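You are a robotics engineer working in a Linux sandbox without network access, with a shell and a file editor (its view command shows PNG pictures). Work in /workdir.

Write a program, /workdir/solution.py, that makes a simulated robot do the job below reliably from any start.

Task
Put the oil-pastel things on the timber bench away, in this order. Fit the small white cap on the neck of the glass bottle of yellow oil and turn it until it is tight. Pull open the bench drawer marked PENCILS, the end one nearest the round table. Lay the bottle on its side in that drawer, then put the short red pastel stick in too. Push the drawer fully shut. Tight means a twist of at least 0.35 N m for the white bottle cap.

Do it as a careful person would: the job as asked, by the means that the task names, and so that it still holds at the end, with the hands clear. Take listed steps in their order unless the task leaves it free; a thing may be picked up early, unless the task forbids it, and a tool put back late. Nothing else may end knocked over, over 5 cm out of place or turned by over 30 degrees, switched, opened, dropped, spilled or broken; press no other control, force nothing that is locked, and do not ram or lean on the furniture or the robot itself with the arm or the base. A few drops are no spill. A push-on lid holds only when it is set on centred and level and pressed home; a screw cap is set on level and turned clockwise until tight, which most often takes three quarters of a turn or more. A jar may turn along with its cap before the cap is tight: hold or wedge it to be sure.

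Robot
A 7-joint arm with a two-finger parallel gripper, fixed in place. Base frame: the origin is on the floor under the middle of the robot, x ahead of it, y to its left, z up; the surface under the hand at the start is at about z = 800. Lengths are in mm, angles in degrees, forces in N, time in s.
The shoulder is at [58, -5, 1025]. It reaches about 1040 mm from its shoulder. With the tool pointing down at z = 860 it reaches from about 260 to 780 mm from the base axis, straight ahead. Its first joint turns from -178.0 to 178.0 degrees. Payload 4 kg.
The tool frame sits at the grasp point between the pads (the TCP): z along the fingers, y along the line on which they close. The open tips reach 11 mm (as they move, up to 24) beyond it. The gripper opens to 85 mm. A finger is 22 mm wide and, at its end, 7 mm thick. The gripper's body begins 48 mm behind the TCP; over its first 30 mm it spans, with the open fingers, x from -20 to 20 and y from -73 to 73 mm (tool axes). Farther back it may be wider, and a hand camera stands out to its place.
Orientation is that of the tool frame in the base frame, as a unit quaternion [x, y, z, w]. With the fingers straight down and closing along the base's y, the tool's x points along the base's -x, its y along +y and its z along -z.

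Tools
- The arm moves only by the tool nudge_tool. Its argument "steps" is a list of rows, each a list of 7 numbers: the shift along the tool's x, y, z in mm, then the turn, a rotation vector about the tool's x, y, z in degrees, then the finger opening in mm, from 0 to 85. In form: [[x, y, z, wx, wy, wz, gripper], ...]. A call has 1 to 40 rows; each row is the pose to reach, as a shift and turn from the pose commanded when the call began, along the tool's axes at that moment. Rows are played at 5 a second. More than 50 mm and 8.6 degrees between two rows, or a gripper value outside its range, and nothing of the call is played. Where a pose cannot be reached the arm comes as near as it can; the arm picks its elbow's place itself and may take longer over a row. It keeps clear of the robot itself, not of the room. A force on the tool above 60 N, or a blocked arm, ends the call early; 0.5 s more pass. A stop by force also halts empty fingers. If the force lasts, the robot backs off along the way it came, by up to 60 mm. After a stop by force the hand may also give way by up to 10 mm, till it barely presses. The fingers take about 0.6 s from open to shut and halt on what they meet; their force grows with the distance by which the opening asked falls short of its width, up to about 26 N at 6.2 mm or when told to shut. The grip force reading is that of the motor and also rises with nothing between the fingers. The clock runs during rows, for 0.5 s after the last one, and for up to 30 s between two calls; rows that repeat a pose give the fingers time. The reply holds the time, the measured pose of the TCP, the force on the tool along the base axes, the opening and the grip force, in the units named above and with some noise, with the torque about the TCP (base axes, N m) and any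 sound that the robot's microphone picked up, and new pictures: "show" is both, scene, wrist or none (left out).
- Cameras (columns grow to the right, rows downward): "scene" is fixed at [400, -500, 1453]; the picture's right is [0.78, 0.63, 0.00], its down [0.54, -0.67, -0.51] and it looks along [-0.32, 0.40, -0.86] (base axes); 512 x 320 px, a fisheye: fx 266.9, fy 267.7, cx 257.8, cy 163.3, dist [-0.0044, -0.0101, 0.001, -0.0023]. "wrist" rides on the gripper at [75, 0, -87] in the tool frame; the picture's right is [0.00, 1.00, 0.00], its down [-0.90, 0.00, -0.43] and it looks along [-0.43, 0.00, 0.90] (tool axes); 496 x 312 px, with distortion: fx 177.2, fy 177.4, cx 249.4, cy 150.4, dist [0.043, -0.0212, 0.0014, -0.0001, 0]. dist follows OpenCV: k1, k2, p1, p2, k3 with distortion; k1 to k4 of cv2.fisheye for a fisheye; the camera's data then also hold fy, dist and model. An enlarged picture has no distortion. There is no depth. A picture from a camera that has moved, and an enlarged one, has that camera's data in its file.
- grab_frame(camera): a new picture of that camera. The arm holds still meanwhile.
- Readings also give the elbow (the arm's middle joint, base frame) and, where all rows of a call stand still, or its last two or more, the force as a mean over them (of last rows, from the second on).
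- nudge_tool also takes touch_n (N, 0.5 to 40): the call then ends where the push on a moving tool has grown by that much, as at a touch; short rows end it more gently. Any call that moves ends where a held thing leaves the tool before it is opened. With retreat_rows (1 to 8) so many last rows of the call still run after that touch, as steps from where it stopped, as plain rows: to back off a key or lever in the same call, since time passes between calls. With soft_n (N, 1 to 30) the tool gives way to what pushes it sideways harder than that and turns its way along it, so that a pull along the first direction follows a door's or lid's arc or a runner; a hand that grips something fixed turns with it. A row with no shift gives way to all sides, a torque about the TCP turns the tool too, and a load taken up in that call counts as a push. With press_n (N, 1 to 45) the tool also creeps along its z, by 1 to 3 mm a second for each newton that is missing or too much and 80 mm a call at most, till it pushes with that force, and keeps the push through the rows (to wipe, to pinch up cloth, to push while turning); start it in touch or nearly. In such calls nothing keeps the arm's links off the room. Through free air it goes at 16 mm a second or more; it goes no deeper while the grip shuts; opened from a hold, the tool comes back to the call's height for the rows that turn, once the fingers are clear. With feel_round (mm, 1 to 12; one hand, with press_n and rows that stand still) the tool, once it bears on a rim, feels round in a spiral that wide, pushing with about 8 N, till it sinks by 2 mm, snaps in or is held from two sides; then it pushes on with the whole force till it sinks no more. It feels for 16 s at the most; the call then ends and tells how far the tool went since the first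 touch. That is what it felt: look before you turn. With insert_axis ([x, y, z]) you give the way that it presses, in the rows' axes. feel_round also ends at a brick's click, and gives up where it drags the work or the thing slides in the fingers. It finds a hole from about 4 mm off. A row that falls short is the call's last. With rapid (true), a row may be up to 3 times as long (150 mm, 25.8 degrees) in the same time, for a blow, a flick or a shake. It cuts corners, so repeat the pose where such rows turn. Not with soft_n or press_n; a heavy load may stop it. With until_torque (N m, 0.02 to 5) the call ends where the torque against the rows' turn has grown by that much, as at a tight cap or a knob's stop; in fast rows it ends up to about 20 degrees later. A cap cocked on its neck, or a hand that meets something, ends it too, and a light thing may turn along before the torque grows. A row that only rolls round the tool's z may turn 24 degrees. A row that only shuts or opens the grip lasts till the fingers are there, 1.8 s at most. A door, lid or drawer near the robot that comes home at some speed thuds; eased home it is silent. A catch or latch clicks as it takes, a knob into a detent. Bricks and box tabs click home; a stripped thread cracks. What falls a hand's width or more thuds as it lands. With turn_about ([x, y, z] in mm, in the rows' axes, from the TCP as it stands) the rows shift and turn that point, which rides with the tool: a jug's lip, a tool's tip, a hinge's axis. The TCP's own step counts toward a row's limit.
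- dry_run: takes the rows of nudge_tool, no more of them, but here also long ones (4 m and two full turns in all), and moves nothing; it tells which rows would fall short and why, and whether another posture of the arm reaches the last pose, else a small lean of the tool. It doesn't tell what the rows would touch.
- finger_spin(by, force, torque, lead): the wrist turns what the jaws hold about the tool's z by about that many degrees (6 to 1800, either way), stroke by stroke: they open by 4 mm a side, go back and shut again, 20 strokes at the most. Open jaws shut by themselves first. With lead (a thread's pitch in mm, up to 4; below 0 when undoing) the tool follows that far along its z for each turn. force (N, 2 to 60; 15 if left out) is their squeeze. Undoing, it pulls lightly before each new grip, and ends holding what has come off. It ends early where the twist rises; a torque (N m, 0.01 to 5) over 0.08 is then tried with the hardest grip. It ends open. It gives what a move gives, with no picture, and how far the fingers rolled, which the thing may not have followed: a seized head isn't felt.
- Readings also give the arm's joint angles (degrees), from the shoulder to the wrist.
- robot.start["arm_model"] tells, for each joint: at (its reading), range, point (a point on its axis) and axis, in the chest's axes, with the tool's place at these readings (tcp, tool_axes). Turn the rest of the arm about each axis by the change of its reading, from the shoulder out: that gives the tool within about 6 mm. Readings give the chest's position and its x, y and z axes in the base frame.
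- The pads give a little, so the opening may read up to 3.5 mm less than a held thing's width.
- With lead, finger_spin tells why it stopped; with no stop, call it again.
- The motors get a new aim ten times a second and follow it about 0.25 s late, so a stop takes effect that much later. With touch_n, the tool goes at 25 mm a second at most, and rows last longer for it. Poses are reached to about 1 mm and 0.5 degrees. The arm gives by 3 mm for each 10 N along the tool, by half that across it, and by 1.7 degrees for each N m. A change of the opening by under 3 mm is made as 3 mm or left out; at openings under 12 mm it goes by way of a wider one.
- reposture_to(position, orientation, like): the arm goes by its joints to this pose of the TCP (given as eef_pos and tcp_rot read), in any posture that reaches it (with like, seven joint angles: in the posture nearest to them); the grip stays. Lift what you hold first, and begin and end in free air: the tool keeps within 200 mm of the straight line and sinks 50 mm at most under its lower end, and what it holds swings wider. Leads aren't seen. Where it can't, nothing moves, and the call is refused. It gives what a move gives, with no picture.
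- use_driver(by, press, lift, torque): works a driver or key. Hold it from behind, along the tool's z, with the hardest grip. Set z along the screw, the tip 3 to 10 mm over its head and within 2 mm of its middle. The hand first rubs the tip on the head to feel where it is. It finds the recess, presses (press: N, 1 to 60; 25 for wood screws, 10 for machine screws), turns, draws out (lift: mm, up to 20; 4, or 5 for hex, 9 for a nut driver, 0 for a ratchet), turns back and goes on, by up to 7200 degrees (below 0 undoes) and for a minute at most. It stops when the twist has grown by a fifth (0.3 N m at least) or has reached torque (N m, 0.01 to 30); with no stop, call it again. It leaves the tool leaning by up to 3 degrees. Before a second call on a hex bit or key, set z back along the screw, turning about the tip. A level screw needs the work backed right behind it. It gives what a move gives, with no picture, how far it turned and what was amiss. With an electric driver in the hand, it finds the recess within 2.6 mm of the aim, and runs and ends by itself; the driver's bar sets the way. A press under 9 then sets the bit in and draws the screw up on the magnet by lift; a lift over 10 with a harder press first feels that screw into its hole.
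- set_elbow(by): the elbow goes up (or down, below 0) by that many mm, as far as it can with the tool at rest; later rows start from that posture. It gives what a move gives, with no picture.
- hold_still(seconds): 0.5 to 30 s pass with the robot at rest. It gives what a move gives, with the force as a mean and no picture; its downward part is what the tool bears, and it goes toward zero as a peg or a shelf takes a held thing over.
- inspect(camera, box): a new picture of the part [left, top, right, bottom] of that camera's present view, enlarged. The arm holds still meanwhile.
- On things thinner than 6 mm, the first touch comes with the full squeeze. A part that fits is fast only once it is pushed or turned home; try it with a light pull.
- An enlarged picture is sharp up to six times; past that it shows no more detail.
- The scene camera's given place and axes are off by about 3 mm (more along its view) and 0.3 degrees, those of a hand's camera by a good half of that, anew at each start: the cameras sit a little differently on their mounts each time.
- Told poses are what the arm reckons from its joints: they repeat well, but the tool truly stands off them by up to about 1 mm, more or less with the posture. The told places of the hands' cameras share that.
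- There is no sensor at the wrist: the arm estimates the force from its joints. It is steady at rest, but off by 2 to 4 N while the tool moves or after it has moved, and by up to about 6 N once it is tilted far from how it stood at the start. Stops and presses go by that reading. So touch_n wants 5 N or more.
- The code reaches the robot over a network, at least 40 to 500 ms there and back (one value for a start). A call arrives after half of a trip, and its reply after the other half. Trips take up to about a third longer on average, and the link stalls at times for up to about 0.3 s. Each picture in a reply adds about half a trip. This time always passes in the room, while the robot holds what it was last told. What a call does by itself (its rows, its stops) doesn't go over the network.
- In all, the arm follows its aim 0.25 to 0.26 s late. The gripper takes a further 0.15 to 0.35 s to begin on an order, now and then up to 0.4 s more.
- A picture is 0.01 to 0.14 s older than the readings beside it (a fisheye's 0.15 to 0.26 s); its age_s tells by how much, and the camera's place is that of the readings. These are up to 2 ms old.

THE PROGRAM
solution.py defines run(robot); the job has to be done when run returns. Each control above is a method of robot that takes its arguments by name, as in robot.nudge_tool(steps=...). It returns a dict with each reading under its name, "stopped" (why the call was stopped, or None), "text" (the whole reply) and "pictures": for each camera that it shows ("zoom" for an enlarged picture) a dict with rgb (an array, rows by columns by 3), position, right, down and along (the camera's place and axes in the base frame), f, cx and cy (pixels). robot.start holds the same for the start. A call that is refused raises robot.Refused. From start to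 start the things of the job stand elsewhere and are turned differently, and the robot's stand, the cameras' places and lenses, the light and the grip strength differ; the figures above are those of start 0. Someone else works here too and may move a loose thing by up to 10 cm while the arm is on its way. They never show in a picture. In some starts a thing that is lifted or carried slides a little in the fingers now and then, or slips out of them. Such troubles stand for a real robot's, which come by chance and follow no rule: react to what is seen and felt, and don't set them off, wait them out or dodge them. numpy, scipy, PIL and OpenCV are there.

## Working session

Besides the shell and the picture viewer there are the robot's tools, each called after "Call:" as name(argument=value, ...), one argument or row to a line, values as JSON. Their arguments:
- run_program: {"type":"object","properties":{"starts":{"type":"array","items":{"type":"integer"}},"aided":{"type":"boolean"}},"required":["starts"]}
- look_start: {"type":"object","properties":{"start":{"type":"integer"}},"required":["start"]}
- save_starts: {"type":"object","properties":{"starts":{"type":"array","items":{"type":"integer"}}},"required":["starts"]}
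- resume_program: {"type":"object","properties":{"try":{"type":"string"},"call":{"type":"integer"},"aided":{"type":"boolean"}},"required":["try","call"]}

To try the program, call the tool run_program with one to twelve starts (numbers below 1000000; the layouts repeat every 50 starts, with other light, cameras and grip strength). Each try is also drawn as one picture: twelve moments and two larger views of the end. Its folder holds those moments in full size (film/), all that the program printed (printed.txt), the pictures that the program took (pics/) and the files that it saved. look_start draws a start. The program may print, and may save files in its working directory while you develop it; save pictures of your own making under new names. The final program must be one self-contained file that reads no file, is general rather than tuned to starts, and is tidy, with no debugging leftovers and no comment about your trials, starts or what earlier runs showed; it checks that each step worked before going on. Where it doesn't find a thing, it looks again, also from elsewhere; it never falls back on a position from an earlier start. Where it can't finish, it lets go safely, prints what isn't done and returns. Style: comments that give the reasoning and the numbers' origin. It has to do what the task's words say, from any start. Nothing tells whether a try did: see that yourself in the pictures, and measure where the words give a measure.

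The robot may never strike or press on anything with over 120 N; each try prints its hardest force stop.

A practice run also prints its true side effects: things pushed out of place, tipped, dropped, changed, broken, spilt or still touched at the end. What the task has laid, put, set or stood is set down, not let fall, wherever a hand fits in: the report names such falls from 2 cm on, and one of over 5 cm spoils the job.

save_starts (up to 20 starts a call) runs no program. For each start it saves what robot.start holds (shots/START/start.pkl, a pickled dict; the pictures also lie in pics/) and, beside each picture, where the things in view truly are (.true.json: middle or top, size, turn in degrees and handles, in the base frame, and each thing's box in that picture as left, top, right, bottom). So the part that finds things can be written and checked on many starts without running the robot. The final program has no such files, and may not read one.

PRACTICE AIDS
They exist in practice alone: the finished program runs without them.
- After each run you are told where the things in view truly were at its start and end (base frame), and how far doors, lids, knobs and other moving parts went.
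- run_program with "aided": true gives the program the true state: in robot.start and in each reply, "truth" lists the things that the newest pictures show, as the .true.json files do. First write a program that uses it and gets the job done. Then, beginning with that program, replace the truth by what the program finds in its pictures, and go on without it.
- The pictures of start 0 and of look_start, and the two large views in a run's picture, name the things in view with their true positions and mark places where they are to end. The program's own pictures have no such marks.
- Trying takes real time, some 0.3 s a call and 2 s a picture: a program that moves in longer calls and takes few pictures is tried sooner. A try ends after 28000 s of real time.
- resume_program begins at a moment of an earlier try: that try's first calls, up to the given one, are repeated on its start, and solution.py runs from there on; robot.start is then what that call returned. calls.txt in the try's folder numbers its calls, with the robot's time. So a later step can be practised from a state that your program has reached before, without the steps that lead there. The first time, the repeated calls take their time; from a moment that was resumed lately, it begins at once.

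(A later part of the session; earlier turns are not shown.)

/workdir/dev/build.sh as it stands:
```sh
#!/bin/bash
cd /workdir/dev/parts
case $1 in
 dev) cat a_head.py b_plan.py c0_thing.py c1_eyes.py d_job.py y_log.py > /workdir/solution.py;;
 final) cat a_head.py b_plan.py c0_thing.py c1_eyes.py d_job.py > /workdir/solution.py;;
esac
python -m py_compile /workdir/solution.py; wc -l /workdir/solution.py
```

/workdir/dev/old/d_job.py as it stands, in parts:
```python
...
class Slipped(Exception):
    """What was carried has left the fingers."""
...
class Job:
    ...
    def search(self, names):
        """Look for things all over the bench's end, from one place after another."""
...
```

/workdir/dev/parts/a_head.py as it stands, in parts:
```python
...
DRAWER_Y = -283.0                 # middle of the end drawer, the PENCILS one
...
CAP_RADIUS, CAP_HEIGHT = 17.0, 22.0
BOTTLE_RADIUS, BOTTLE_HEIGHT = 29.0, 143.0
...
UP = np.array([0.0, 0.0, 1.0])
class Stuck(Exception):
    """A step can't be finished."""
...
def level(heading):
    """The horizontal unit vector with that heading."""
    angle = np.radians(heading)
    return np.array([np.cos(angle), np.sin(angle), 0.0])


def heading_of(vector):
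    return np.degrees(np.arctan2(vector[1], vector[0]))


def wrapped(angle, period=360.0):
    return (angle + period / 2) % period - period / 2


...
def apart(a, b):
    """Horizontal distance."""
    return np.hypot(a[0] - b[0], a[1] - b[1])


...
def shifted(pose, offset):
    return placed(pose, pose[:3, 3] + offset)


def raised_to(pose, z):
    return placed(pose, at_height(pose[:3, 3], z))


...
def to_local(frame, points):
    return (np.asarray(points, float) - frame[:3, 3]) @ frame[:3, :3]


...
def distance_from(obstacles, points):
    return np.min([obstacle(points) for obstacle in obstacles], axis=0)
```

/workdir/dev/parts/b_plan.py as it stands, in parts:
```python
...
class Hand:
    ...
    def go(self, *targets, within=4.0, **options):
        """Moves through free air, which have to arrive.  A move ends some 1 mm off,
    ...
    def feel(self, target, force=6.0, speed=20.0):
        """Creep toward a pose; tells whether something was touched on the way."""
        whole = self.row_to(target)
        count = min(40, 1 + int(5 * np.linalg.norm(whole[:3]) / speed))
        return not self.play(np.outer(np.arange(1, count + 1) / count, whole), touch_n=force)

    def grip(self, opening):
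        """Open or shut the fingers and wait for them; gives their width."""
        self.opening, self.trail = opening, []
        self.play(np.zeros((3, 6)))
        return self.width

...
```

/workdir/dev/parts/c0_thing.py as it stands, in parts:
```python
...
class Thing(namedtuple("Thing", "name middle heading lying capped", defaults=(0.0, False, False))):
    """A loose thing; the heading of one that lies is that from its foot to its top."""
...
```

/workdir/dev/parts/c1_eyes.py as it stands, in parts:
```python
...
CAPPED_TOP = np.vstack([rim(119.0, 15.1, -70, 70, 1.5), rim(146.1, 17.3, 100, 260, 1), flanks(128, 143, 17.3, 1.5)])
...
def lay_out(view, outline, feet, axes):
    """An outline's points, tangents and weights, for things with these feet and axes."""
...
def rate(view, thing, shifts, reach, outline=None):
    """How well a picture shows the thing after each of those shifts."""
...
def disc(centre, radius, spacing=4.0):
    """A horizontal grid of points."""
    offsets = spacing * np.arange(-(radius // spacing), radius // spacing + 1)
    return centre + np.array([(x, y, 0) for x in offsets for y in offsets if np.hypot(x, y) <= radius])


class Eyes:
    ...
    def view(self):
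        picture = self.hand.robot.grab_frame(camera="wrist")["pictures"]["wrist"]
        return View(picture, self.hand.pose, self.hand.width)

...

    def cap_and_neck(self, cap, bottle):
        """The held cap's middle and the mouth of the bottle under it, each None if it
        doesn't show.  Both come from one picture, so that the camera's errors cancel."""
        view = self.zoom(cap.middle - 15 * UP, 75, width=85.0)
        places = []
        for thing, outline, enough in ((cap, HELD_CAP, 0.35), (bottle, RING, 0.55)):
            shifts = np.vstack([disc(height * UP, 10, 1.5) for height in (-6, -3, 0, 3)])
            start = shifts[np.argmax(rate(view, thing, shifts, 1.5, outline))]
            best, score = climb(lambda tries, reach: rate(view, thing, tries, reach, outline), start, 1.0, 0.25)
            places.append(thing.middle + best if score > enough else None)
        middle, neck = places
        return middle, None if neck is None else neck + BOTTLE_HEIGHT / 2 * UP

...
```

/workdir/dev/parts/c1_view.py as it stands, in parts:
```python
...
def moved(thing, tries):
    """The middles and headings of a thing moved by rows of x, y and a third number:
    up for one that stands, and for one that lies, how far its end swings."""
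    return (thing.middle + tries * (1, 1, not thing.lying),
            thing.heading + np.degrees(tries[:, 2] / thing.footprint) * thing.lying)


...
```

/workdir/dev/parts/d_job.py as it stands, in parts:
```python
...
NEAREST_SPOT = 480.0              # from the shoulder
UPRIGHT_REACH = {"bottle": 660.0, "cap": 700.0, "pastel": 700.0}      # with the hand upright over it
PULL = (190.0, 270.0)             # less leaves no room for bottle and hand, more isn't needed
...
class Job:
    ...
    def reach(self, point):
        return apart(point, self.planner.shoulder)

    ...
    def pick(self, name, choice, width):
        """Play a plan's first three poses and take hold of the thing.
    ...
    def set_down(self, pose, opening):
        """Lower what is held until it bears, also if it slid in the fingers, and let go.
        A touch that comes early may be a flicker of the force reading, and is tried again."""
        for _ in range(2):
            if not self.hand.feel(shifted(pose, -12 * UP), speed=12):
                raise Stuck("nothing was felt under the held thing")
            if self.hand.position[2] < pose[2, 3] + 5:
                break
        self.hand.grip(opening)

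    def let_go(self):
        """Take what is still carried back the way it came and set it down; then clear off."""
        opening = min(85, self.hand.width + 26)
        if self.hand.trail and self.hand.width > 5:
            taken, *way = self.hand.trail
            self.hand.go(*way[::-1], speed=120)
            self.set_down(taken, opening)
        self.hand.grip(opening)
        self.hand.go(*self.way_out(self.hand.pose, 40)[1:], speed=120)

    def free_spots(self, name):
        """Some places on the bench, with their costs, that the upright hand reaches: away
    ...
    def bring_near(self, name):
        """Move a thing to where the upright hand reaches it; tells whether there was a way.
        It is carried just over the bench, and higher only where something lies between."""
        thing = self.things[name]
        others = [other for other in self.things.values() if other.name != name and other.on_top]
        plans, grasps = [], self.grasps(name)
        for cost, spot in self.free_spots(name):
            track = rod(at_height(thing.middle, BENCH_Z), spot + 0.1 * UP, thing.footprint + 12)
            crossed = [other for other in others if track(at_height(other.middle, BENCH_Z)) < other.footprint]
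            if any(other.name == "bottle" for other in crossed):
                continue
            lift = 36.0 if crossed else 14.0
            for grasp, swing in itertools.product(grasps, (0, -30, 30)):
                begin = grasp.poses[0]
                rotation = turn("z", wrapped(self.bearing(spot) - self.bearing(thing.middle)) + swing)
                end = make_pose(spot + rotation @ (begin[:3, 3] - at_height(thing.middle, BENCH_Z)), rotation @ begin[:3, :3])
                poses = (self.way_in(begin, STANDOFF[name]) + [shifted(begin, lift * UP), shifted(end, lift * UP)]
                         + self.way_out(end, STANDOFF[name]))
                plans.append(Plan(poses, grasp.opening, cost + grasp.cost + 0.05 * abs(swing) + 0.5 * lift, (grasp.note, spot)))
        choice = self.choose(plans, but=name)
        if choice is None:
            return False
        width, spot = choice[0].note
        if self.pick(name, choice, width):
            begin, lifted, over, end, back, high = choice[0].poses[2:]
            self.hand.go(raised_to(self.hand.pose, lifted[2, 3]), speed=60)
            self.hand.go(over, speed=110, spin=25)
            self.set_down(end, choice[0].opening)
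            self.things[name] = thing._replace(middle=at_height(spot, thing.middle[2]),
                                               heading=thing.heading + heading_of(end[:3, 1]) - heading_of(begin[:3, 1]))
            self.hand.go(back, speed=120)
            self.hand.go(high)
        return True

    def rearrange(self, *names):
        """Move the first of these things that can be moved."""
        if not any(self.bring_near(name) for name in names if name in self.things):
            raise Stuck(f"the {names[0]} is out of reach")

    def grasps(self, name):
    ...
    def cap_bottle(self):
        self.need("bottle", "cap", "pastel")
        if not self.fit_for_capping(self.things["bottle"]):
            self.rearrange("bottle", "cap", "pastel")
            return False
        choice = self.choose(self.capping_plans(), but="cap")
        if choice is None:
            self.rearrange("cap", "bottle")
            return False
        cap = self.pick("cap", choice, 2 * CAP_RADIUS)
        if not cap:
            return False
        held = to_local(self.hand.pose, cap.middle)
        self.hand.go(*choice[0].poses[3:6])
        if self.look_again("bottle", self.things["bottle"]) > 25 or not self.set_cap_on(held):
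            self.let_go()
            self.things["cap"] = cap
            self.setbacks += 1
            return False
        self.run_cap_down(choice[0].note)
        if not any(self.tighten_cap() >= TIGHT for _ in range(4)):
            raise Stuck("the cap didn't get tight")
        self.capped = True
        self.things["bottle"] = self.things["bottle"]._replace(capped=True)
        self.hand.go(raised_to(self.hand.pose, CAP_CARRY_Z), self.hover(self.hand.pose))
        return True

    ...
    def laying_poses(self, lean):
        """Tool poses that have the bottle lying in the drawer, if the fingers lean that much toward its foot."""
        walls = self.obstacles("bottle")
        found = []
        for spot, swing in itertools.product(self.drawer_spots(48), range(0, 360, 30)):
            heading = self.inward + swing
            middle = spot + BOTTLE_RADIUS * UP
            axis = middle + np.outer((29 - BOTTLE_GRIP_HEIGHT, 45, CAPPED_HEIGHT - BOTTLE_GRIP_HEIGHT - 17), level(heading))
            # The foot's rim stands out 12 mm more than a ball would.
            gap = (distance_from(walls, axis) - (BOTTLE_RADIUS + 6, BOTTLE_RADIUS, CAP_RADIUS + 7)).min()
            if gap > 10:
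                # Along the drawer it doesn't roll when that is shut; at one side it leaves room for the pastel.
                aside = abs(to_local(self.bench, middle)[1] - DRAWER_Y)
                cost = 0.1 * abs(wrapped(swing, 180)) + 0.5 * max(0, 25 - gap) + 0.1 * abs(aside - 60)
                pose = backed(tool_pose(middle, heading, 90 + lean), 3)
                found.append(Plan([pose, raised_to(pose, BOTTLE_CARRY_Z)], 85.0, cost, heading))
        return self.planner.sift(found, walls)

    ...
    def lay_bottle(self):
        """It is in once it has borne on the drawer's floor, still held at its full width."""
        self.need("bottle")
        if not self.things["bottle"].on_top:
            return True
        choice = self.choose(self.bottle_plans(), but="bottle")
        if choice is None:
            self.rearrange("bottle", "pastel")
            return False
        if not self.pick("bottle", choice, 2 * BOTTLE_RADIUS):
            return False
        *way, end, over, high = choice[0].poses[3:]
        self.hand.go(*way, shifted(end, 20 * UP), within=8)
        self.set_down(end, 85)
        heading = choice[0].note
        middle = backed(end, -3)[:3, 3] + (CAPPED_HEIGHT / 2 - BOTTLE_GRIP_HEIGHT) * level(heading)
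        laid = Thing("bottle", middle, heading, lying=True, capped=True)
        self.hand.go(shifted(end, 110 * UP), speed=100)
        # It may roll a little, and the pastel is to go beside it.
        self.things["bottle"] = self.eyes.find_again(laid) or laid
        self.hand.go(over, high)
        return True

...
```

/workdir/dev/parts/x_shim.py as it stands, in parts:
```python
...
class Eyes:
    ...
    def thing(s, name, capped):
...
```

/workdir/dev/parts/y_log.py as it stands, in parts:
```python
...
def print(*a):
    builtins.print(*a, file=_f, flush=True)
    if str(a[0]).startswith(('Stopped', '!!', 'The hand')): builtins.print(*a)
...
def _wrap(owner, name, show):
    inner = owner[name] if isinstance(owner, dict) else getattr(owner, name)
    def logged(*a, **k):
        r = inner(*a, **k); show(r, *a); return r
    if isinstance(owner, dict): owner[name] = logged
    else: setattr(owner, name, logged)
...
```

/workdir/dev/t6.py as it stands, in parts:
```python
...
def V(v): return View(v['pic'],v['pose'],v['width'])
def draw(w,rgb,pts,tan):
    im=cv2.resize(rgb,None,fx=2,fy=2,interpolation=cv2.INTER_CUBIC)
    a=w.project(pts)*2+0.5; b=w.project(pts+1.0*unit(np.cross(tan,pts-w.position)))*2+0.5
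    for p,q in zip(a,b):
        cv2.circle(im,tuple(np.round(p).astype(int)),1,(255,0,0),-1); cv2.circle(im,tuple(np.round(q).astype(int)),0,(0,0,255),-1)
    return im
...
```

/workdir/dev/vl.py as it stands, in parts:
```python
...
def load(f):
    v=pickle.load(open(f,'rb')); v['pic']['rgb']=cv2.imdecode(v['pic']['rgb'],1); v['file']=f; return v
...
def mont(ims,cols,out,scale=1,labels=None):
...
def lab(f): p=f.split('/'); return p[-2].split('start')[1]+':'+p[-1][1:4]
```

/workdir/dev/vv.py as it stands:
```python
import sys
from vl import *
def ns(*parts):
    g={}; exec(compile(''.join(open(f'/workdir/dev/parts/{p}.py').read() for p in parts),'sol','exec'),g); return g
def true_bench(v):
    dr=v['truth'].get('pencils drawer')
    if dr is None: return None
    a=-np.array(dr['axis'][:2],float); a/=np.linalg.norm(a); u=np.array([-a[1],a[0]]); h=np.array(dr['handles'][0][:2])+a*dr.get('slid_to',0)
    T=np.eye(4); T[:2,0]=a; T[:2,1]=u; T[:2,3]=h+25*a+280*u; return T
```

View /workdir/view/held.png

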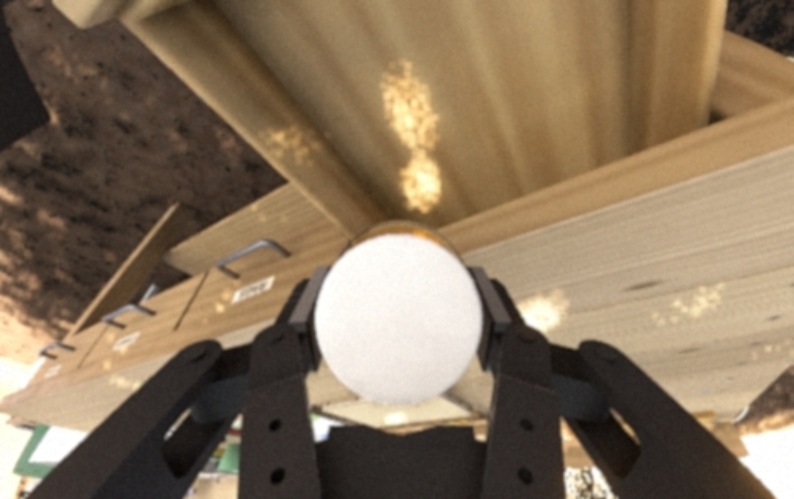

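```bash
cd /workdir; cp -r dev/parts dev/old/parts_027; python - <<'E'
import re
p='dev/parts/d_job.py'; s=open(p).read()
def rep(a,b):
    global s
    assert s.count(a)==1,(s.count(a),a); s=s.replace(a,b)
rep('''        for _ in range(2):
            if not self.hand.feel(shifted(pose, -12 * UP), speed=12):''','''        for force in (6, 12):
            if not self.hand.feel(shifted(pose, -12 * UP), force, speed=12):''')
rep('''        A touch that comes early may be a flicker of the force reading, and is tried again."""''',
    '''        A touch that comes early may be a flicker of the force reading, and is tried again, firmer."""''')
rep('''        opening = min(85, self.hand.width + 26)
        if self.hand.trail and self.hand.width > 5:
            taken, *way = self.hand.trail
            self.hand.go(*way[::-1], speed=120)
            self.set_down(taken, opening)
        self.hand.grip(opening)
''','''        trail = self.hand.trail
        opening = min(85, self.hand.width + 26)
        if trail and self.hand.grip(0) > 5:       # the fingers take a moment to shut on nothing
            self.hand.go(*trail[:0:-1], speed=120, within=8)
            if self.hand.width > 5:
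                self.set_down(trail[0], opening)
        self.hand.grip(opening)
''')
rep('''            if any(other.name == "bottle" for other in crossed):
                continue
            lift = 36.0 if crossed else 14.0
''','''            if crossed and (drag > 0 or any(other.name == "bottle" for other in crossed)):
                continue
            lift = 36.0 if crossed else 14.0
            start = lift * UP + drag * level(heading_of(spot - thing.middle))
''')
rep('''        plans, grasps = [], self.grasps(name)
        for cost, spot in self.free_spots(name):''','''        drag = max(0, self.reach(thing.middle) - LIFTING_REACH) if name == "bottle" else 0
        plans, grasps = [], self.grasps(name)
        for cost, spot in self.free_spots(name):''')
rep('''[shifted(begin, lift * UP), shifted(end, lift * UP)]''','''[shifted(begin, start), shifted(end, lift * UP)]''')
rep('''            self.hand.go(raised_to(self.hand.pose, lifted[2, 3]), speed=60)
            self.hand.go(over, speed=110, spin=25)
''','''            self.hand.go(shifted(self.hand.pose, (lifted - begin)[:3, 3]), speed=60, within=8)
            self.hand.go(over, speed=110, spin=25, within=8)
''')
rep('''UPRIGHT_REACH = {''','''LIFTING_REACH = 900.0             # at 990 the shoulder is too weak for the full bottle, so it is drawn in as it rises
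UPRIGHT_REACH = {''')
rep('''    def rearrange(self, *names):
        """Move the first of these things that can be moved."""
        if not any(self.bring_near(name) for name in names if name in self.things):
            raise Stuck(f"the {names[0]} is out of reach")
''','''    def rearrange(self, name):
        """Move a thing to a better place, or else the nearest other one, which may be in the way."""
        on_top = [thing for thing in self.things.values() if thing.on_top]
        on_top.sort(key=lambda thing: apart(thing.middle, self.things[name].middle))
        if not any(self.bring_near(thing.name) for thing in on_top):
            raise Stuck(f"the {name} is out of reach")
''')
rep('self.rearrange("bottle", "cap", "pastel")','self.rearrange("bottle")')
rep('self.rearrange("cap", "bottle")','self.rearrange("cap")')
rep('self.rearrange("bottle", "pastel")','self.rearrange("bottle")')
rep('''        self.capped = True
''','''        self.capped = True
''')
rep('''            gap = (distance_from(walls, axis) - (BOTTLE_RADIUS + 6, BOTTLE_RADIUS, CAP_RADIUS + 7)).min()
            if gap > 10:
''','''            gaps = distance_from(walls, axis) - (BOTTLE_RADIUS + 6, BOTTLE_RADIUS, CAP_RADIUS + 7)
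            if gaps.min() > 10:
''')
rep('''                aside = abs(to_local(self.bench, middle)[1] - DRAWER_Y)
                cost = 0.1 * abs(wrapped(swing, 180)) + 0.5 * max(0, 25 - gap) + 0.1 * abs(aside - 60)
''','''                # Room beyond its foot is for the case that it slides in the fingers on the way.
                aside = abs(to_local(self.bench, middle)[1] - DRAWER_Y)
                spare = distance_from(walls, axis[0] - 35 * level(heading)) - BOTTLE_RADIUS
                cost = (0.1 * abs(wrapped(swing, 180)) + 0.1 * abs(aside - 60)
                        + 0.5 * max(0, 25 - gaps.min()) + 0.5 * max(0, 12 - spare))
''')
rep('''        if not self.pick("bottle", choice, 2 * BOTTLE_RADIUS):
            return False
        *way, end, over, high = choice[0].poses[3:]
        self.hand.go(*way, shifted(end, 20 * UP), within=8)
''','''        bottle = self.pick("bottle", choice, 2 * BOTTLE_RADIUS)
        if not bottle:
            return False
        lifted, *way, end, over, high = choice[0].poses[3:]
        taken = self.hand.position
        self.hand.go(raised_to(self.hand.pose, lifted[2, 3]), speed=100)
        # Held far above its centre of mass it would swing down when it is tipped.
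        if not bottle.lying and self.eyes.sag(bottle._replace(middle=bottle.middle + self.hand.position - taken)) > 8:
            raise Slipped()
        self.hand.go(*way, shifted(end, 20 * UP), within=8)
''')
open(p,'w').write(s)
p='dev/parts/c1_eyes.py'; s=open(p).read()
rep('''    def cap_and_neck(self''','''    def sag(self, bottle):
        """How far the upright, capped bottle in the fingers hangs under its supposed place."""
        shifts = np.vstack([disc(-drop * UP, 3, 1.5) for drop in range(-4, 45, 2)])
        return -shifts[np.argmax(rate(self.view(), bottle, shifts, 1.5, CAPPED_TOP)), 2]

    def cap_and_neck(self''')
open(p,'w').write(s)
p='dev/parts/y_log.py'; s=open(p).read()
rep('''_wrap(Job, 'let_go\'''','''_wrap(Eyes, 'sag', lambda r, s, t: print('  SAG' if abs(r) < 5 else '!! sag', r, t.middle))
_wrap(Job, 'let_go\'''')
open(p,'w').write(s)
E
grep -n "things\[\"cap\"\]\|\"cap\" in\|self.things.pop" dev/parts/d_job.py; dev/build.sh dev
```

```text
200:        seen = self.eyes.find_again(self.things.pop(name))
233:                    return self.things.pop(name)
367:        cap, bottle = self.things["cap"], self.things["bottle"]
394:            self.things["cap"] = cap
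1581 /workdir/solution.py
```

Call:
run_program(
  starts=[166,132,138,139,150,151,152,153,154,155,156,157],
)

```text
start 166: the program ran to its end; ended at 85 s after 40 calls; force stops 0; side effects: none; picture: runs/029_start166/film.png
truly, at the start (base frame, mm): linseed oil bottle middle [153.0, 981.0, 871.0], turned 9.0 degrees; pencils drawer middle [233.0, 697.0, 670.0], slid to 0.0 (shut 0.0, open 340.0); dark red pastel middle [202.0, 859.0, 806.0], turned -107.0 degrees
truly, at the end (base frame, mm): linseed oil bottle middle [153.0, 981.0, 871.0], turned 9.0 degrees; pencils drawer middle [233.0, 697.0, 670.0], slid to 0.0 (shut 0.0, open 340.0); dark red pastel middle [202.0, 859.0, 806.0], turned -107.0 degrees; white bottle cap middle [50.0, 630.0, 811.0], turned 0.0 degrees
truly, parts that move: pencils drawer slides from 0 (shut) to 340 (open) mm: 0 at the start, 0 to 0 on the way, 0 at the end
Stopped: the bench wasn't found. Not done: capping the bottle, opening the drawer, laying the bottle in the drawer, putting the pastel in, shutting the drawer.
!! let go 40

start 132: the program ran to its end; ended at 332 s after 188 calls; force stops 0; side effects: none; picture: runs/029_start132/film.png
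truly, at the start (base frame, mm): linseed oil bottle middle [740.0, -339.0, 871.0], turned -60.0 degrees; pencils drawer middle [717.0, -198.0, 670.0], slid to 0.0 (shut 0.0, open 340.0); dark red pastel middle [776.0, -244.0, 806.0], turned -9.0 degrees
truly, at the end (base frame, mm): pencils drawer middle [717.0, -198.0, 670.0], slid to -0.0 (shut 0.0, open 340.0)
truly, parts that move: pencils drawer slides from 0 (shut) to 340 (open) mm: 0 at the start, 0 to 268.5 on the way, -0 at the end; rags drawer slides from 0 (shut) to 340 (open) mm: 0 at the start, 0 to 0 on the way, 0 at the end; easel board turns from 0 (shut) to 65 (open) degrees: -0 at the start, -0 to -0 on the way, -0 at the end

start 138: the program ran to its end; ended at 307 s after 173 calls; force stops 0; side effects: none; picture: runs/029_start138/film.png
truly, at the start (base frame, mm): linseed oil bottle middle [751.0, -21.0, 871.0], turned -141.0 degrees; pencils drawer middle [753.0, 121.0, 670.0], slid to 0.0 (shut 0.0, open 340.0); dark red pastel middle [856.0, 228.0, 806.0], turned 101.0 degrees
truly, at the end (base frame, mm): pencils drawer middle [753.0, 121.0, 670.0], slid to -0.0 (shut 0.0, open 340.0)
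truly, parts that move: pencils drawer slides from 0 (shut) to 340 (open) mm: 0 at the start, 0 to 267.3 on the way, -0 at the end; rags drawer slides from 0 (shut) to 340 (open) mm: 0 at the start, 0 to 0 on the way, 0 at the end; easel board turns from 0 (shut) to 65 (open) degrees: -0 at the start, -0 to -0 on the way, -0 at the end

start 139: the program ran to its end; ended at 538 s after 323 calls; force stops 0; side effects: none; picture: runs/029_start139/film.png
truly, at the start (base frame, mm): linseed oil bottle middle [830.0, -11.0, 871.0], turned -142.0 degrees; pencils drawer middle [799.0, -237.0, 670.0], slid to 0.0 (shut 0.0, open 340.0); dark red pastel middle [721.0, -294.0, 806.0], turned 86.0 degrees; white bottle cap middle [622.0, -156.0, 811.0], turned -45.0 degrees
truly, at the end (base frame, mm): pencils drawer middle [799.0, -237.0, 670.0], slid to -0.0 (shut 0.0, open 340.0)
truly, parts that move: pencils drawer slides from 0 (shut) to 340 (open) mm: 0 at the start, 0 to 267.1 on the way, -0 at the end; rags drawer slides from 0 (shut) to 340 (open) mm: 0 at the start, 0 to 0 on the way, 0 at the end
!! again bottle [704.4  -6.4 872.5] [721.6   1.1 870.5]
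!! torque 0.34
!! again bottle [ 613.8 -482.6  667. ] [ 701.8 -532.6  667. ]
Stopped: a step kept going wrong. Not done: shutting the drawer.
!! let go 322

start 150: the program ran to its end; ended at 328 s after 171 calls; force stops 0; side effects: none; picture: runs/029_start150/film.png
truly, at the start (base frame, mm): linseed oil bottle middle [735.0, 289.0, 871.0], turned -102.0 degrees; pencils drawer middle [647.0, 367.0, 670.0], slid to 0.0 (shut 0.0, open 340.0); dark red pastel middle [596.0, 151.0, 806.0], turned -102.0 degrees
truly, at the end (base frame, mm): pencils drawer middle [647.0, 367.0, 670.0], slid to 0.0 (shut 0.0, open 340.0)
truly, parts that move: pencils drawer slides from 0 (shut) to 340 (open) mm: 0 at the start, 0 to 267.7 on the way, 0 at the end; rags drawer slides from 0 (shut) to 340 (open) mm: 0 at the start, 0 to 0 on the way, 0 at the end; stamps drawer slides from 0 (shut) to 340 (open) mm: 0 at the start, 0 to 0 on the way, 0 at the end; easel board turns from 0 (shut) to 65 (open) degrees: -0 at the start, -0 to -0 on the way, -0 at the end
!! again bottle [319.1 351.7 667. ] [331.1 346.7 667. ]

start 151: the program ran to its end; ended at 328 s after 168 calls; force stops 0; side effects: none; picture: runs/029_start151/film.png
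truly, at the start (base frame, mm): linseed oil bottle middle [665.0, -269.0, 871.0], turned -164.0 degrees; pencils drawer middle [682.0, -304.0, 670.0], slid to 0.0 (shut 0.0, open 340.0); dark red pastel middle [801.0, -351.0, 806.0], turned 90.0 degrees
truly, at the end (base frame, mm): pencils drawer middle [682.0, -304.0, 670.0], slid to 0.0 (shut 0.0, open 340.0)
truly, parts that move: pencils drawer slides from 0 (shut) to 340 (open) mm: 0 at the start, 0 to 269.6 on the way, 0 at the end; rags drawer slides from 0 (shut) to 340 (open) mm: 0 at the start, 0 to 0 on the way, 0 at the end

start 152: the program ran to its end; ended at 382 s after 191 calls; force stops 0; side effects: none; picture: runs/029_start152/film.png
truly, at the start (base frame, mm): linseed oil bottle middle [526.0, -724.0, 871.0], turned 31.0 degrees; pencils drawer middle [317.0, -647.0, 670.0], slid to 0.0 (shut 0.0, open 340.0); dark red pastel middle [213.0, -792.0, 806.0], turned -115.0 degrees
truly, at the end (base frame, mm): pencils drawer middle [317.0, -647.0, 670.0], slid to 0.1 (shut 0.0, open 340.0)
truly, parts that move: pencils drawer slides from 0 (shut) to 340 (open) mm: 0 at the start, 0 to 268.2 on the way, 0.1 at the end; rags drawer slides from 0 (shut) to 340 (open) mm: 0 at the start, 0 to 0 on the way, 0 at the end; easel board turns from 0 (shut) to 65 (open) degrees: -0 at the start, -0 to -0 on the way, -0 at the end

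start 153: the program ran to its end; ended at 306 s after 162 calls; force stops 0; side effects: none; picture: runs/029_start153/film.png
truly, at the start (base frame, mm): linseed oil bottle middle [646.0, 342.0, 871.0], turned 49.0 degrees; pencils drawer middle [799.0, 329.0, 670.0], slid to 0.0 (shut 0.0, open 340.0); dark red pastel middle [868.0, 47.0, 806.0], turned -39.0 degrees
truly, at the end (base frame, mm): pencils drawer middle [799.0, 329.0, 670.0], slid to 0.0 (shut 0.0, open 340.0)
truly, parts that move: pencils drawer slides from 0 (shut) to 340 (open) mm: 0 at the start, 0 to 267.6 on the way, 0 at the end; rags drawer slides from 0 (shut) to 340 (open) mm: 0 at the start, 0 to 0 on the way, 0 at the end

start 154: the program ran to its end; ended at 351 s after 171 calls; force stops 0; side effects: none; picture: runs/029_start154/film.png
truly, at the start (base frame, mm): linseed oil bottle middle [554.0, -647.0, 871.0], turned -47.0 degrees; pencils drawer middle [617.0, -447.0, 670.0], slid to 0.0 (shut 0.0, open 340.0); dark red pastel middle [695.0, -315.0, 806.0], turned 164.0 degrees
truly, at the end (base frame, mm): pencils drawer middle [617.0, -447.0, 670.0], slid to -0.0 (shut 0.0, open 340.0)
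truly, parts that move: pencils drawer slides from 0 (shut) to 340 (open) mm: 0 at the start, 0 to 266.5 on the way, -0 at the end; easel board turns from 0 (shut) to 65 (open) degrees: -0 at the start, -0 to -0 on the way, -0 at the end; rags drawer slides from 0 (shut) to 340 (open) mm: 0 at the start, 0 to 0 on the way, 0 at the end

start 155: the program ran to its end; ended at 336 s after 229 calls; force stops 0; side effects: none; picture: runs/029_start155/film.png
truly, at the start (base frame, mm): linseed oil bottle middle [789.0, 367.0, 871.0], turned -77.0 degrees; pencils drawer middle [747.0, 317.0, 670.0], slid to 0.0 (shut 0.0, open 340.0); dark red pastel middle [652.0, 419.0, 806.0], turned 62.0 degrees
truly, at the end (base frame, mm): linseed oil bottle middle [657.0, 188.0, 871.0], turned -116.0 degrees; pencils drawer middle [747.0, 317.0, 670.0], slid to 0.0 (shut 0.0, open 340.0); dark red pastel middle [642.0, 338.0, 806.0], turned 56.0 degrees; white bottle cap middle [680.0, 500.0, 811.0], turned -90.0 degrees
truly, parts that move: pencils drawer slides from 0 (shut) to 340 (open) mm: 0 at the start, 0 to 0 on the way, 0 at the end; rags drawer slides from 0 (shut) to 340 (open) mm: 0 at the start, 0 to 0 on the way, 0 at the end
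Stopped: a step kept going wrong. Not done: capping the bottle, opening the drawer, laying the bottle in the drawer, putting the pastel in, shutting the drawer.
!! let go 229

start 156: the program ran to its end; ended at 313 s after 170 calls; force stops 0; side effects: none; picture: runs/029_start156/film.png
truly, at the start (base frame, mm): linseed oil bottle middle [760.0, 264.0, 871.0], turned 33.0 degrees; pencils drawer middle [753.0, 121.0, 670.0], slid to 0.0 (shut 0.0, open 340.0); dark red pastel middle [762.0, 90.0, 806.0], turned -106.0 degrees
truly, at the end (base frame, mm): pencils drawer middle [753.0, 121.0, 670.0], slid to 0.0 (shut 0.0, open 340.0)
truly, parts that move: pencils drawer slides from 0 (shut) to 340 (open) mm: 0 at the start, 0 to 266 on the way, 0 at the end; rags drawer slides from 0 (shut) to 340 (open) mm: 0 at the start, 0 to 0 on the way, 0 at the end; easel board turns from 0 (shut) to 65 (open) degrees: -0 at the start, -0 to -0 on the way, -0 at the end

start 157: the program ran to its end; ended at 517 s after 355 calls; force stops 0; side effects: none; picture: runs/029_start157/film.png
truly, at the start (base frame, mm): linseed oil bottle middle [584.0, 517.0, 871.0], turned -109.0 degrees; pencils drawer middle [747.0, 317.0, 670.0], slid to 0.0 (shut 0.0, open 340.0); dark red pastel middle [686.0, 70.0, 806.0], turned -69.0 degrees
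truly, at the end (base frame, mm): linseed oil bottle middle [412.0, 335.0, 667.0], turned 32.0 degrees; pencils drawer middle [479.0, 317.0, 670.0], slid to 267.9 (shut 0.0, open 340.0); pencils drawer tray top [482.0, 317.0, 638.0], turned -90.0 degrees; dark red pastel middle [660.0, 68.0, 806.0], turned -68.0 degrees; raw linen canvas middle [925.0, 0.0, 809.0], turned -88.0 degrees; rags drawer middle [747.0, -28.0, 670.0], slid to 0.0 (shut 0.0, open 340.0); folded cleaning cloth middle [740.0, -28.0, 648.0], turned -90.0 degrees
truly, parts that move: pencils drawer slides from 0 (shut) to 340 (open) mm: 0 at the start, 0 to 267.9 on the way, 267.9 at the end; rags drawer slides from 0 (shut) to 340 (open) mm: 0 at the start, 0 to 0 on the way, 0 at the end
Stopped: a step kept going wrong. Not done: putting the pastel in, shutting the drawer.
!! let go 355
```

```bash
cd /workdir; echo 166; grep -v "reposture" runs/029_start166/log.txt | cut -c1-120 | head -30; echo; echo 155; grep -v "^[0-9]* t" runs/029_start155/log.txt | grep -v PIC | cut -c1-140 | head -50
```

```text
166
2 PIC view<find_bench
4 PIC view<find_bench
6 PIC view<find_bench
  BENCH [-48.9 499. ] 90.7 0.46
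9 PIC view<find_bench
  BENCH [-45.8 490. ] 91.1 0.43
11 PIC view<find_bench
  BENCH [-47.4 499. ] 90.4 0.44
16 PIC view<find_bench
18 PIC view<find_bench
20 PIC view<find_bench
  BENCH [-53. 503.] 90.2 0.51
22 PIC view<find_bench
  BENCH [-53.  504.5] 90.0 0.44
24 PIC view<find_bench
  BENCH [-47. 500.] 90.4 0.44
26 PIC view<find_bench
28 PIC view<find_bench
30 PIC view<find_bench
  BENCH [-53. 506.] 90.0 0.5
35 PIC view<find_bench
  BENCH [-53. 506.] 90.0 0.43
37 PIC view<find_bench
  BENCH [-48.5 500. ] 90.2 0.38
Stopped: the bench wasn't found. Not done: capping the bottle, opening the drawer, laying the bottle in the drawer, putt
38 t83 grip<let_go p [-12.8, 534.0, 1170.4] F [-0.3, 0.1, 0.2] M [-0.01, 0.19, -0.22] w 85.3 0.0 j [82, 30, -54, 60, 47,
39 t84 go<let_go p [-23.9, 521.5, 1206.5] F [-1.0, 0.9, -0.2] M [0.02, 0.07, -0.17] w 85.3 0.0 j [86, 29, -53, 53, 47, 1
40 t84 go<let_go p [-23.7, 523.1, 1207.7] F [-0.2, -1.2, 0.7] M [0.2, 0.07, -0.23] w 85.3 0.1 j [86, 29, -53, 53, 47, 10
!! let go 40

155
  BENCH [542.5 601.5] 0.0 0.51
  BENCH [547. 603.] -0.2 0.82
  LOOK bottle [785.6 365.6 871.5] 0  score 0.70 change 2.1 
  LOOK cap [676.6 499.3 811.2] 0  score 0.70 change 4.7 
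  LOOK pastel [648.4 417.7 806. ] 151 lying score 0.73 change 2.0 
  LOOK bottle [785.6 365.9 871.2] 0  score 0.70 change 0.4 
  LOOK bottle [787.1 366.4 870.5] 0  score 0.58 change 1.8 
  LOOK bottle [787.1 366.6 870.8] 0  score 0.60 change 0.4 
  LOOK pastel [648.4 418.7 806. ] 151 lying score 0.72 change 1.0 
  LOOK pastel [649.4 418.7 806. ] 151 lying score 0.65 change 1.0 
  LOOK pastel [650.4 417.7 806. ] 153 lying score 0.65 change 2.4 
  LOOK pastel [639.  337.6 806. ] 146 lying score 0.67 change 2.0 
  LOOK pastel [640.  336.6 806. ] 146 lying score 0.64 change 1.4 
  LOOK pastel [641.  336.6 806. ] 146 lying score 0.65 change 1.0 
  LOOK pastel [639.  336.6 806. ] 146 lying score 0.67 change 2.2 
  LOOK pastel [641.  335.6 806. ] 146 lying score 0.64 change 2.2 
  LOOK pastel [641.  335.6 806. ] 146 lying score 0.65 change 0.0 
  LOOK pastel [639.  337.6 806. ] 146 lying score 0.67 change 2.0 
  LOOK pastel [640.  336.6 806. ] 146 lying score 0.64 change 1.4 
  LOOK pastel [641.  336.6 806. ] 146 lying score 0.65 change 1.0 
  LOOK pastel [639.  336.6 806. ] 146 lying score 0.67 change 2.2 
  LOOK pastel [641.  336.6 806. ] 146 lying score 0.64 change 2.0 
  LOOK pastel [641.  336.6 806. ] 146 lying score 0.65 change 0.0 
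  LOOK pastel [638.  337.6 806. ] 146 lying score 0.67 change 3.0 
  LOOK pastel [640.  336.6 806. ] 146 lying score 0.64 change 2.2 
  LOOK pastel [640.  336.6 806. ] 146 lying score 0.65 change 0.0 
  LOOK pastel [640.  336.6 806. ] 146 lying score 0.67 change 1.4 
  LOOK pastel [641.  336.6 806. ] 146 lying score 0.64 change 1.0 
  LOOK pastel [641.  335.6 806. ] 146 lying score 0.65 change 1.0 
  LOOK pastel [640.  336.6 806. ] 146 lying score 0.67 change 1.4 
  LOOK pastel [641.  335.6 806. ] 146 lying score 0.64 change 1.4 
  LOOK pastel [642.  335.6 806. ] 146 lying score 0.65 change 1.0 
  LOOK pastel [641.  335.6 806. ] 146 lying score 0.67 change 2.0 
  LOOK pastel [642.  334.6 806. ] 146 lying score 0.64 change 1.4 
  LOOK pastel [642.  335.6 806. ] 146 lying score 0.64 change 1.0 
  LOOK pastel [639.  336.6 806. ] 146 lying score 0.67 change 2.2 
  LOOK pastel [640.  336.6 806. ] 146 lying score 0.64 change 1.0 
  LOOK pastel [641.  335.6 806. ] 146 lying score 0.65 change 1.4 
  LOOK pastel [640.  336.6 806. ] 146 lying score 0.67 change 1.4 
  LOOK pastel [641.  335.6 806. ] 146 lying score 0.64 change 1.4 
  LOOK pastel [641.  335.6 806. ] 146 lying score 0.65 change 0.0 
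Stopped: a step kept going wrong. Not done: capping the bottle, opening the drawer, laying the bottle in the drawer, putting the pastel in, 
!! let go 229
```

```bash
cd /workdir; echo 139; grep -n "HANDLE\|BENCH\|SAG\|TORQUE" runs/029_start139/log.txt | cut -c1-140 | head -16; grep "slide_drawer<shut" runs/029_start139/log.txt | grep -v take_handle | head -12 | cut -c1-250; echo 157; grep -v "^[0-9]* t" runs/029_start157/log.txt | grep -v PIC | cut -c1-140 | sed -n 22,50p; grep -h SAG runs/029*/log.txt
```

```text
139
7:  BENCH [ 470.5 -156.8] 44.8 0.22
10:  BENCH [ 459.8 -171.6] 44.8 0.79
120:  TORQUE 0.5
127:  HANDLE [-5.5 -5.5 -0.5] 0.0
135:  HANDLE [-1.  -0.5  0. ] 266.93119819322305
156:  SAG -0.0 [715.   -4.3 905.6]
211:  HANDLE [4.5 2.  1. ] 267.93119819322317
221:  HANDLE [2.5 1.  0. ] -3.6408900330264373
226:  HANDLE [-2.  4.  1.] -6.140890033026448
235:  HANDLE [1.5 4.5 0.5] -4.141420361869413
240:  HANDLE [-1.  4.  1.] -5.6414203618694
249:  HANDLE [-0.5  3.5  1. ] -4.711335049539872
254:  HANDLE [ 4.   3.  -0.5] -4.211335049539922
263:  HANDLE [-3.   4.5  0.5] -5.73621355240104
268:  HANDLE [0.  3.5 0.5] -2.7362135524010025
277:  HANDLE [1.  3.5 0.5] -4.927963996957767
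181 t309 slide_drawer<shut_drawer p [615.5, -410.7, 692.5] F [-6.6, -0.6, -0.2] M [-0.47, -0.11, 0.24] w 9.8 27.5 j [-75, 88, -28, 72, -73, 47, 74] 
182 t312 feel<slide_drawer<shut_drawer p [631.1, -395.2, 692.5] F [-13.9, -4.3, -0.2] M [-0.37, 0.12, 0.39] w 9.8 27.7 j [-74, 88, -29, 73, -75, 45, 76] heard: thud
183 t315 grip<slide_drawer<shut_drawer p [631.0, -395.2, 692.4] F [-0.9, -0.1, -0.8] M [-0.31, 0.01, 0.41] w 36.3 0.0 j [-74, 88, -29, 73, -75, 45, 76] mean force: [-1.05, -0.05, -1.07]
184 t316 go<slide_drawer<shut_drawer p [584.1, -401.4, 714.8] F [-0.2, -0.1, -0.5] M [-0.16, 0.01, 0.28] w 36.3 0.2 j [-79, 84, -28, 79, -73, 47, 76] 
185 t317 go<slide_drawer<shut_drawer p [575.9, -407.4, 709.9] F [0.4, 0.8, -0.9] M [-0.14, -0.05, 0.24] w 36.3 0.1 j [-80, 85, -28, 78, -73, 48, 76] 
186 PIC zoom<find_handle<see_handle<slide_drawer<shut_drawer
187 t320 go<slide_drawer<shut_drawer p [574.5, -408.3, 1020.1] F [-1.0, 0.3, -2.0] M [-0.16, -0.34, 0.28] w 36.3 0.1 j [-81, 48, -29, 87, -69, 53, 46] 
194 t331 slide_drawer<shut_drawer p [622.0, -406.6, 693.0] F [3.7, 1.7, -1.7] M [-0.17, 0.02, 0.22] w 9.8 28.0 j [-66, 90, -14, 49, -63, 69, 50] 
195 t334 feel<slide_drawer<shut_drawer p [631.9, -397.1, 693.0] F [-4.9, -1.8, -1.1] M [-0.09, -0.04, 0.25] w 9.8 27.4 j [-65, 89, -14, 51, -64, 67, 51] 
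196 t336 grip<slide_drawer<shut_drawer p [634.2, -395.0, 694.7] F [-0.1, 0.0, 0.1] M [-0.16, 0.04, 0.39] w 36.3 0.1 j [-65, 89, -14, 52, -64, 66, 51] mean force: [-2.18, -0.18, -2.35]
197 t337 go<slide_drawer<shut_drawer p [584.7, -422.4, 715.0] F [-0.4, 1.0, -0.6] M [-0.2, -0.11, 0.13] w 36.3 0.2 j [-70, 86, -13, 54, -62, 70, 51] 
198 PIC zoom<find_handle<see_handle<slide_drawer<shut_drawer
157
  LOOK bottle [661.  233.1 874. ] -54  score 0.61 change 1.6 
  LOOK bottle [660.  233.1 875.2] -54  score 0.60 change 1.6 
  LOOK bottle [660.5 232.8 875.2] -54  score 0.61 change 0.6 
  SAG -0.0 [660.4 232.6 906.4]
  LOOK bottle [417.4 337.8 667. ] 296 lying score 0.50 change 14.1 
  LOOK bottle [418.4 337.8 667. ] 295 lying score 0.49 change 5.8 
  LOOK bottle [418.4 337.8 667. ] 656 lying score 0.51 change 37.7 
  LOOK bottle [502.4 301.8 667. ] 557 lying score 0.41 change 1.0 
  LOOK pastel [682.9  71.2 806. ] 201 lying score 0.77 change 3.6 
  LOOK pastel [682.9  71.2 806. ] 201 lying score 0.74 change 0.0 
  LOOK pastel [683.9  71.2 806. ] 201 lying score 0.72 change 1.0 
  LOOK pastel [657.5  69.3 806. ] 202 lying score 0.77 change 2.0 
  LOOK pastel [657.5  69.3 806. ] 202 lying score 0.73 change 0.0 
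  LOOK pastel [657.5  69.3 806. ] 202 lying score 0.72 change 0.0 
  LOOK pastel [657.5  69.3 806. ] 381 lying score 0.77 change 2.4 
  LOOK pastel [656.5  69.3 806. ] 381 lying score 0.73 change 1.0 
  LOOK pastel [657.5  69.3 806. ] 381 lying score 0.72 change 1.0 
  LOOK pastel [657.5  69.3 806. ] 202 lying score 0.78 change 2.0 
  LOOK pastel [656.5  69.3 806. ] 202 lying score 0.73 change 1.0 
  LOOK pastel [657.5  69.3 806. ] 202 lying score 0.72 change 1.0 
  LOOK pastel [657.5  70.3 806. ] 202 lying score 0.77 change 3.0 
  LOOK pastel [656.5  69.3 806. ] 202 lying score 0.73 change 1.4 
  LOOK pastel [657.5  70.3 806. ] 202 lying score 0.73 change 1.4 
  LOOK pastel [658.5  70.3 806. ] 202 lying score 0.76 change 3.2 
  LOOK pastel [658.5  69.3 806. ] 202 lying score 0.73 change 1.0 
  LOOK pastel [658.5  70.3 806. ] 202 lying score 0.72 change 1.0 
  LOOK pastel [656.5  69.3 806. ] 202 lying score 0.77 change 2.2 
  LOOK pastel [656.5  68.3 806. ] 383 lying score 0.73 change 1.6 
  LOOK pastel [657.5  69.3 806. ] 383 lying score 0.72 change 1.4 
  SAG -0.0 [ 574.1 -276.9  906.6]
  SAG -0.0 [641.6 -39.9 904.9]
  SAG -0.0 [715.   -4.3 905.6]
  SAG -0.0 [676.   13.5 906.2]
  SAG -2.0 [ 564.5 -297.8  904.4]
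  SAG 2.0 [ 256.5 -604.8  906.5]
  SAG -0.0 [632.7 292.9 904.8]
  SAG -0.0 [ 459.5 -479.8  906.1]
  SAG -0.0 [609.7 -14.9 905.6]
  SAG -0.0 [660.4 232.6 906.4]
```

```bash
cd /workdir; cat dev/vl.py | head -40; sed -n 1,40p dev/t6.py; ls runs/029_start157/*.pkl | sed -n 14,26p; ls runs/029_start139/*.pkl | sed -n 18,30p; grep -A8 "SAG" runs/029_start139/log.txt | head -1; grep "lying" runs/029_start139/log.txt | grep bottle; grep -h "lying" runs/02[79]*/log.txt | grep "LOOK bottle" | awk '{print $(NF-2), $NF}' | head -0; grep -h "lying" runs/02[79]*/log.txt | grep "LOOK bottle" | sed 's/.*score//' | tr '\n' ';'
```

```text
import pickle,glob,cv2,numpy as np
def load(f):
    v=pickle.load(open(f,'rb')); v['pic']['rgb']=cv2.imdecode(v['pic']['rgb'],1); v['file']=f; return v
def files(tag,runs='0[12][0-9]_*'):
    return sorted(glob.glob(f'/workdir/runs/{runs}/v*_{tag}.pkl'))
def mont(ims,cols,out,scale=1,labels=None):
    ims=[cv2.resize(i,None,fx=scale,fy=scale,interpolation=cv2.INTER_AREA if scale<1 else cv2.INTER_CUBIC) if scale!=1 else i for i in ims]
    h=max(i.shape[0] for i in ims); w=max(i.shape[1] for i in ims); rows=-(-len(ims)//cols)
    M=np.zeros((rows*h,cols*w,3),np.uint8)
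    for k,i in enumerate(ims):
        if i.ndim==2: i=np.dstack([i]*3)
        y,x=k//cols*h,k%cols*w; M[y:y+i.shape[0],x:x+i.shape[1]]=i
        if labels: cv2.putText(M,str(labels[k]),(x+2,y+12),0,0.42,(0,255,255),1)
    cv2.imwrite(out,M[...,::-1])
def lab(f): p=f.split('/'); return p[-2].split('start')[1]+':'+p[-1][1:4]
from vv import *
g=ns('a_head','b_plan','c0_thing','c1_eyes'); globals().update({k:v for k,v in g.items() if not k.startswith('__')})
def V(v): return View(v['pic'],v['pose'],v['width'])
def draw(w,rgb,pts,tan):
    im=cv2.resize(rgb,None,fx=2,fy=2,interpolation=cv2.INTER_CUBIC)
    a=w.project(pts)*2+0.5; b=w.project(pts+1.0*unit(np.cross(tan,pts-w.position)))*2+0.5
    for p,q in zip(a,b):
        cv2.circle(im,tuple(np.round(p).astype(int)),1,(255,0,0),-1); cv2.circle(im,tuple(np.round(q).astype(int)),0,(0,0,255),-1)
    return im
RUNS=[d.split('/')[-1] for d in sorted(glob.glob('/workdir/runs/015_*')+glob.glob('/workdir/runs/02[45]_*'))]
NAMES = {"bottle": "linseed oil bottle", "cap": "white bottle cap", "pastel": "dark red pastel"}
def true_thing(v,name):
    t=v['truth'].get(NAMES[name]); capped=v['capped']
    if t is None: return None
    c=np.array(t['centre'],float)
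    if name=='pastel': return Thing(name,c,t['yaw']+90,True)
    if name=='bottle' and t['tilt']>60:
        k=np.array(v['truth'][NAMES['cap']]['centre'])-c; h=heading_of(k)
        return Thing(name,c+2*level(h),h,True,capped)
    if name=='bottle': return Thing(name,at_height(c,800+(147 if capped else 143)/2),capped=capped)
    return Thing(name,c)
runs/029_start157/v025_close_look.pkl
runs/029_start157/v028_close_look.pkl
runs/029_start157/v042_close_look.pkl
runs/029_start157/v044_close_look.pkl
runs/029_start157/v047_close_look.pkl
runs/029_start157/v060_close_look.pkl
runs/029_start157/v062_close_look.pkl
runs/029_start157/v065_close_look.pkl
runs/029_start157/v073_close_look.pkl
runs/029_start157/v075_cap_and_neck.pkl
runs/029_start157/v110_find_handle.pkl
runs/029_start157/v117_find_handle.pkl
runs/029_start157/v121_close_look.pkl
runs/029_start139/v051_cap_and_neck.pkl
runs/029_start139/v109_find_handle.pkl
runs/029_start139/v116_find_handle.pkl
runs/029_start139/v122_close_look.pkl
runs/029_start139/v124_close_look.pkl
runs/029_start139/v127_close_look.pkl
runs/029_start139/v132_sag.pkl
runs/029_start139/v142_close_look.pkl
runs/029_start139/v143_find_again.pkl
runs/029_start139/v144_close_look.pkl
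runs/029_start139/v145_close_look.pkl
runs/029_start139/v146_close_look.pkl
runs/029_start139/v154_close_look.pkl
  SAG -0.0 [715.   -4.3 905.6]
  LOOK bottle [ 615.8 -492.6  667. ] 544 lying score 0.45 change 24.4 
  LOOK bottle [ 701.8 -532.6  667. ] 477 lying score 0.45 change 9.3 
  LOOK bottle [ 730.8 -455.6  667. ] 205 lying score 0.38 change 14.1 
  LOOK bottle [ 708.8 -530.6  667. ] 842 lying score 0.37 change 108.0 
 0.57 change 6.0 err [-2.2  1. ] tilt 90; 0.48 change 12.1 err [ 6.3 -0.1] tilt 90; 0.49 change 0.0 err [4.3 1.9] tilt 90; 0.49 change 27.6 err [ 6.3 -0.1] tilt 90; 0.31 change 55.3 err [-98.7 -38.1] tilt 90; 0.72 change 5.1 err [ 0.3 -4.2] tilt 90; 0.60 change 7.0 err [-2.8 -0.5] tilt 90; 0.63 change 3.2 err [-1.2 -4.5] tilt 90; 0.69 change 20.3 err [-1.8  4.8] tilt 90; 0.64 change 5.5 err [0.8 2.4] tilt 90; 0.64 change 11.0 err [-3.5  6.8] tilt 90; 0.67 change 3.4 err [2.5 1.8] tilt 90; 0.56 change 10.3 err [1.6 2.5] tilt 90; 0.57 change 3.0 err [1.6 2.5] tilt 90; 0.60 change 36.6 err [2.6 3.5] tilt 90; 0.31 change 2.4 err [ 50.6 -64.5] tilt 90; 0.64 change 1.0 err [ 1.6 -2.4] tilt 90; 0.60 change 3.0 ; 0.50 change 9.4 ; 0.45 change 24.4 ; 0.45 change 9.3 ; 0.38 change 14.1 ; 0.37 change 108.0 ; 0.49 change 23.0 ; 0.48 change 36.1 ; 0.49 change 31.8 ; 0.34 change 4.6 ; 0.49 change 5.0 ; 0.66 change 1.0 ; 0.57 change 16.0 ; 0.57 change 2.4 ; 0.56 change 58.4 ; 0.30 change 6.7 ; 0.59 change 6.0 ; 0.63 change 8.1 ; 0.50 change 14.1 ; 0.49 change 5.8 ; 0.51 change 37.7 ; 0.41 change 1.0 ;
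```

```bash
cd /workdir/dev; cat vv.py; cat > t16.py <<'E'
from t6 import *
from vl import *
import sys
ims=[];labs=[]
for d in sorted(glob.glob('/workdir/runs/029_*')):
    log=open(d+'/log.txt').read().split('\n')
    for i,l in enumerate(log):
        if 'PIC zoom<close_look<find_again<lay_bottle' in l:
            n=int(l.split()[0]); v=load(glob.glob(f'{d}/v{n:03d}_*')[0]); w=V(v)
            import re
            m=re.search(r'\[(.*?)\] (\S+) lying score (\S+)',log[i+1]); c=np.array(m.group(1).split(),float); h=float(m.group(2))
            t=Thing('bottle',c,h,True,True)
            pts,tan,_=lay_out(w,np.vstack([BODY,CAPPED_TOP]),(c-t.length/2*level(h))[None],level(h))
            ims.append(draw(w,v['pic']['rgb'],pts[0],tan[0])); labs.append(lab(v['file'])+' '+m.group(3))
mont(ims,3,'/workdir/view/m.png',0.42,labs)
E
python t16.py
```

```text
import sys
from vl import *
def ns(*parts):
    g={}; exec(compile(''.join(open(f'/workdir/dev/parts/{p}.py').read() for p in parts),'sol','exec'),g); return g
def true_bench(v):
    dr=v['truth'].get('pencils drawer')
    if dr is None: return None
    a=-np.array(dr['axis'][:2],float); a/=np.linalg.norm(a); u=np.array([-a[1],a[0]]); h=np.array(dr['handles'][0][:2])+a*dr.get('slid_to',0)
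    T=np.eye(4); T[:2,0]=a; T[:2,1]=u; T[:2,3]=h+25*a+280*u; return T
```

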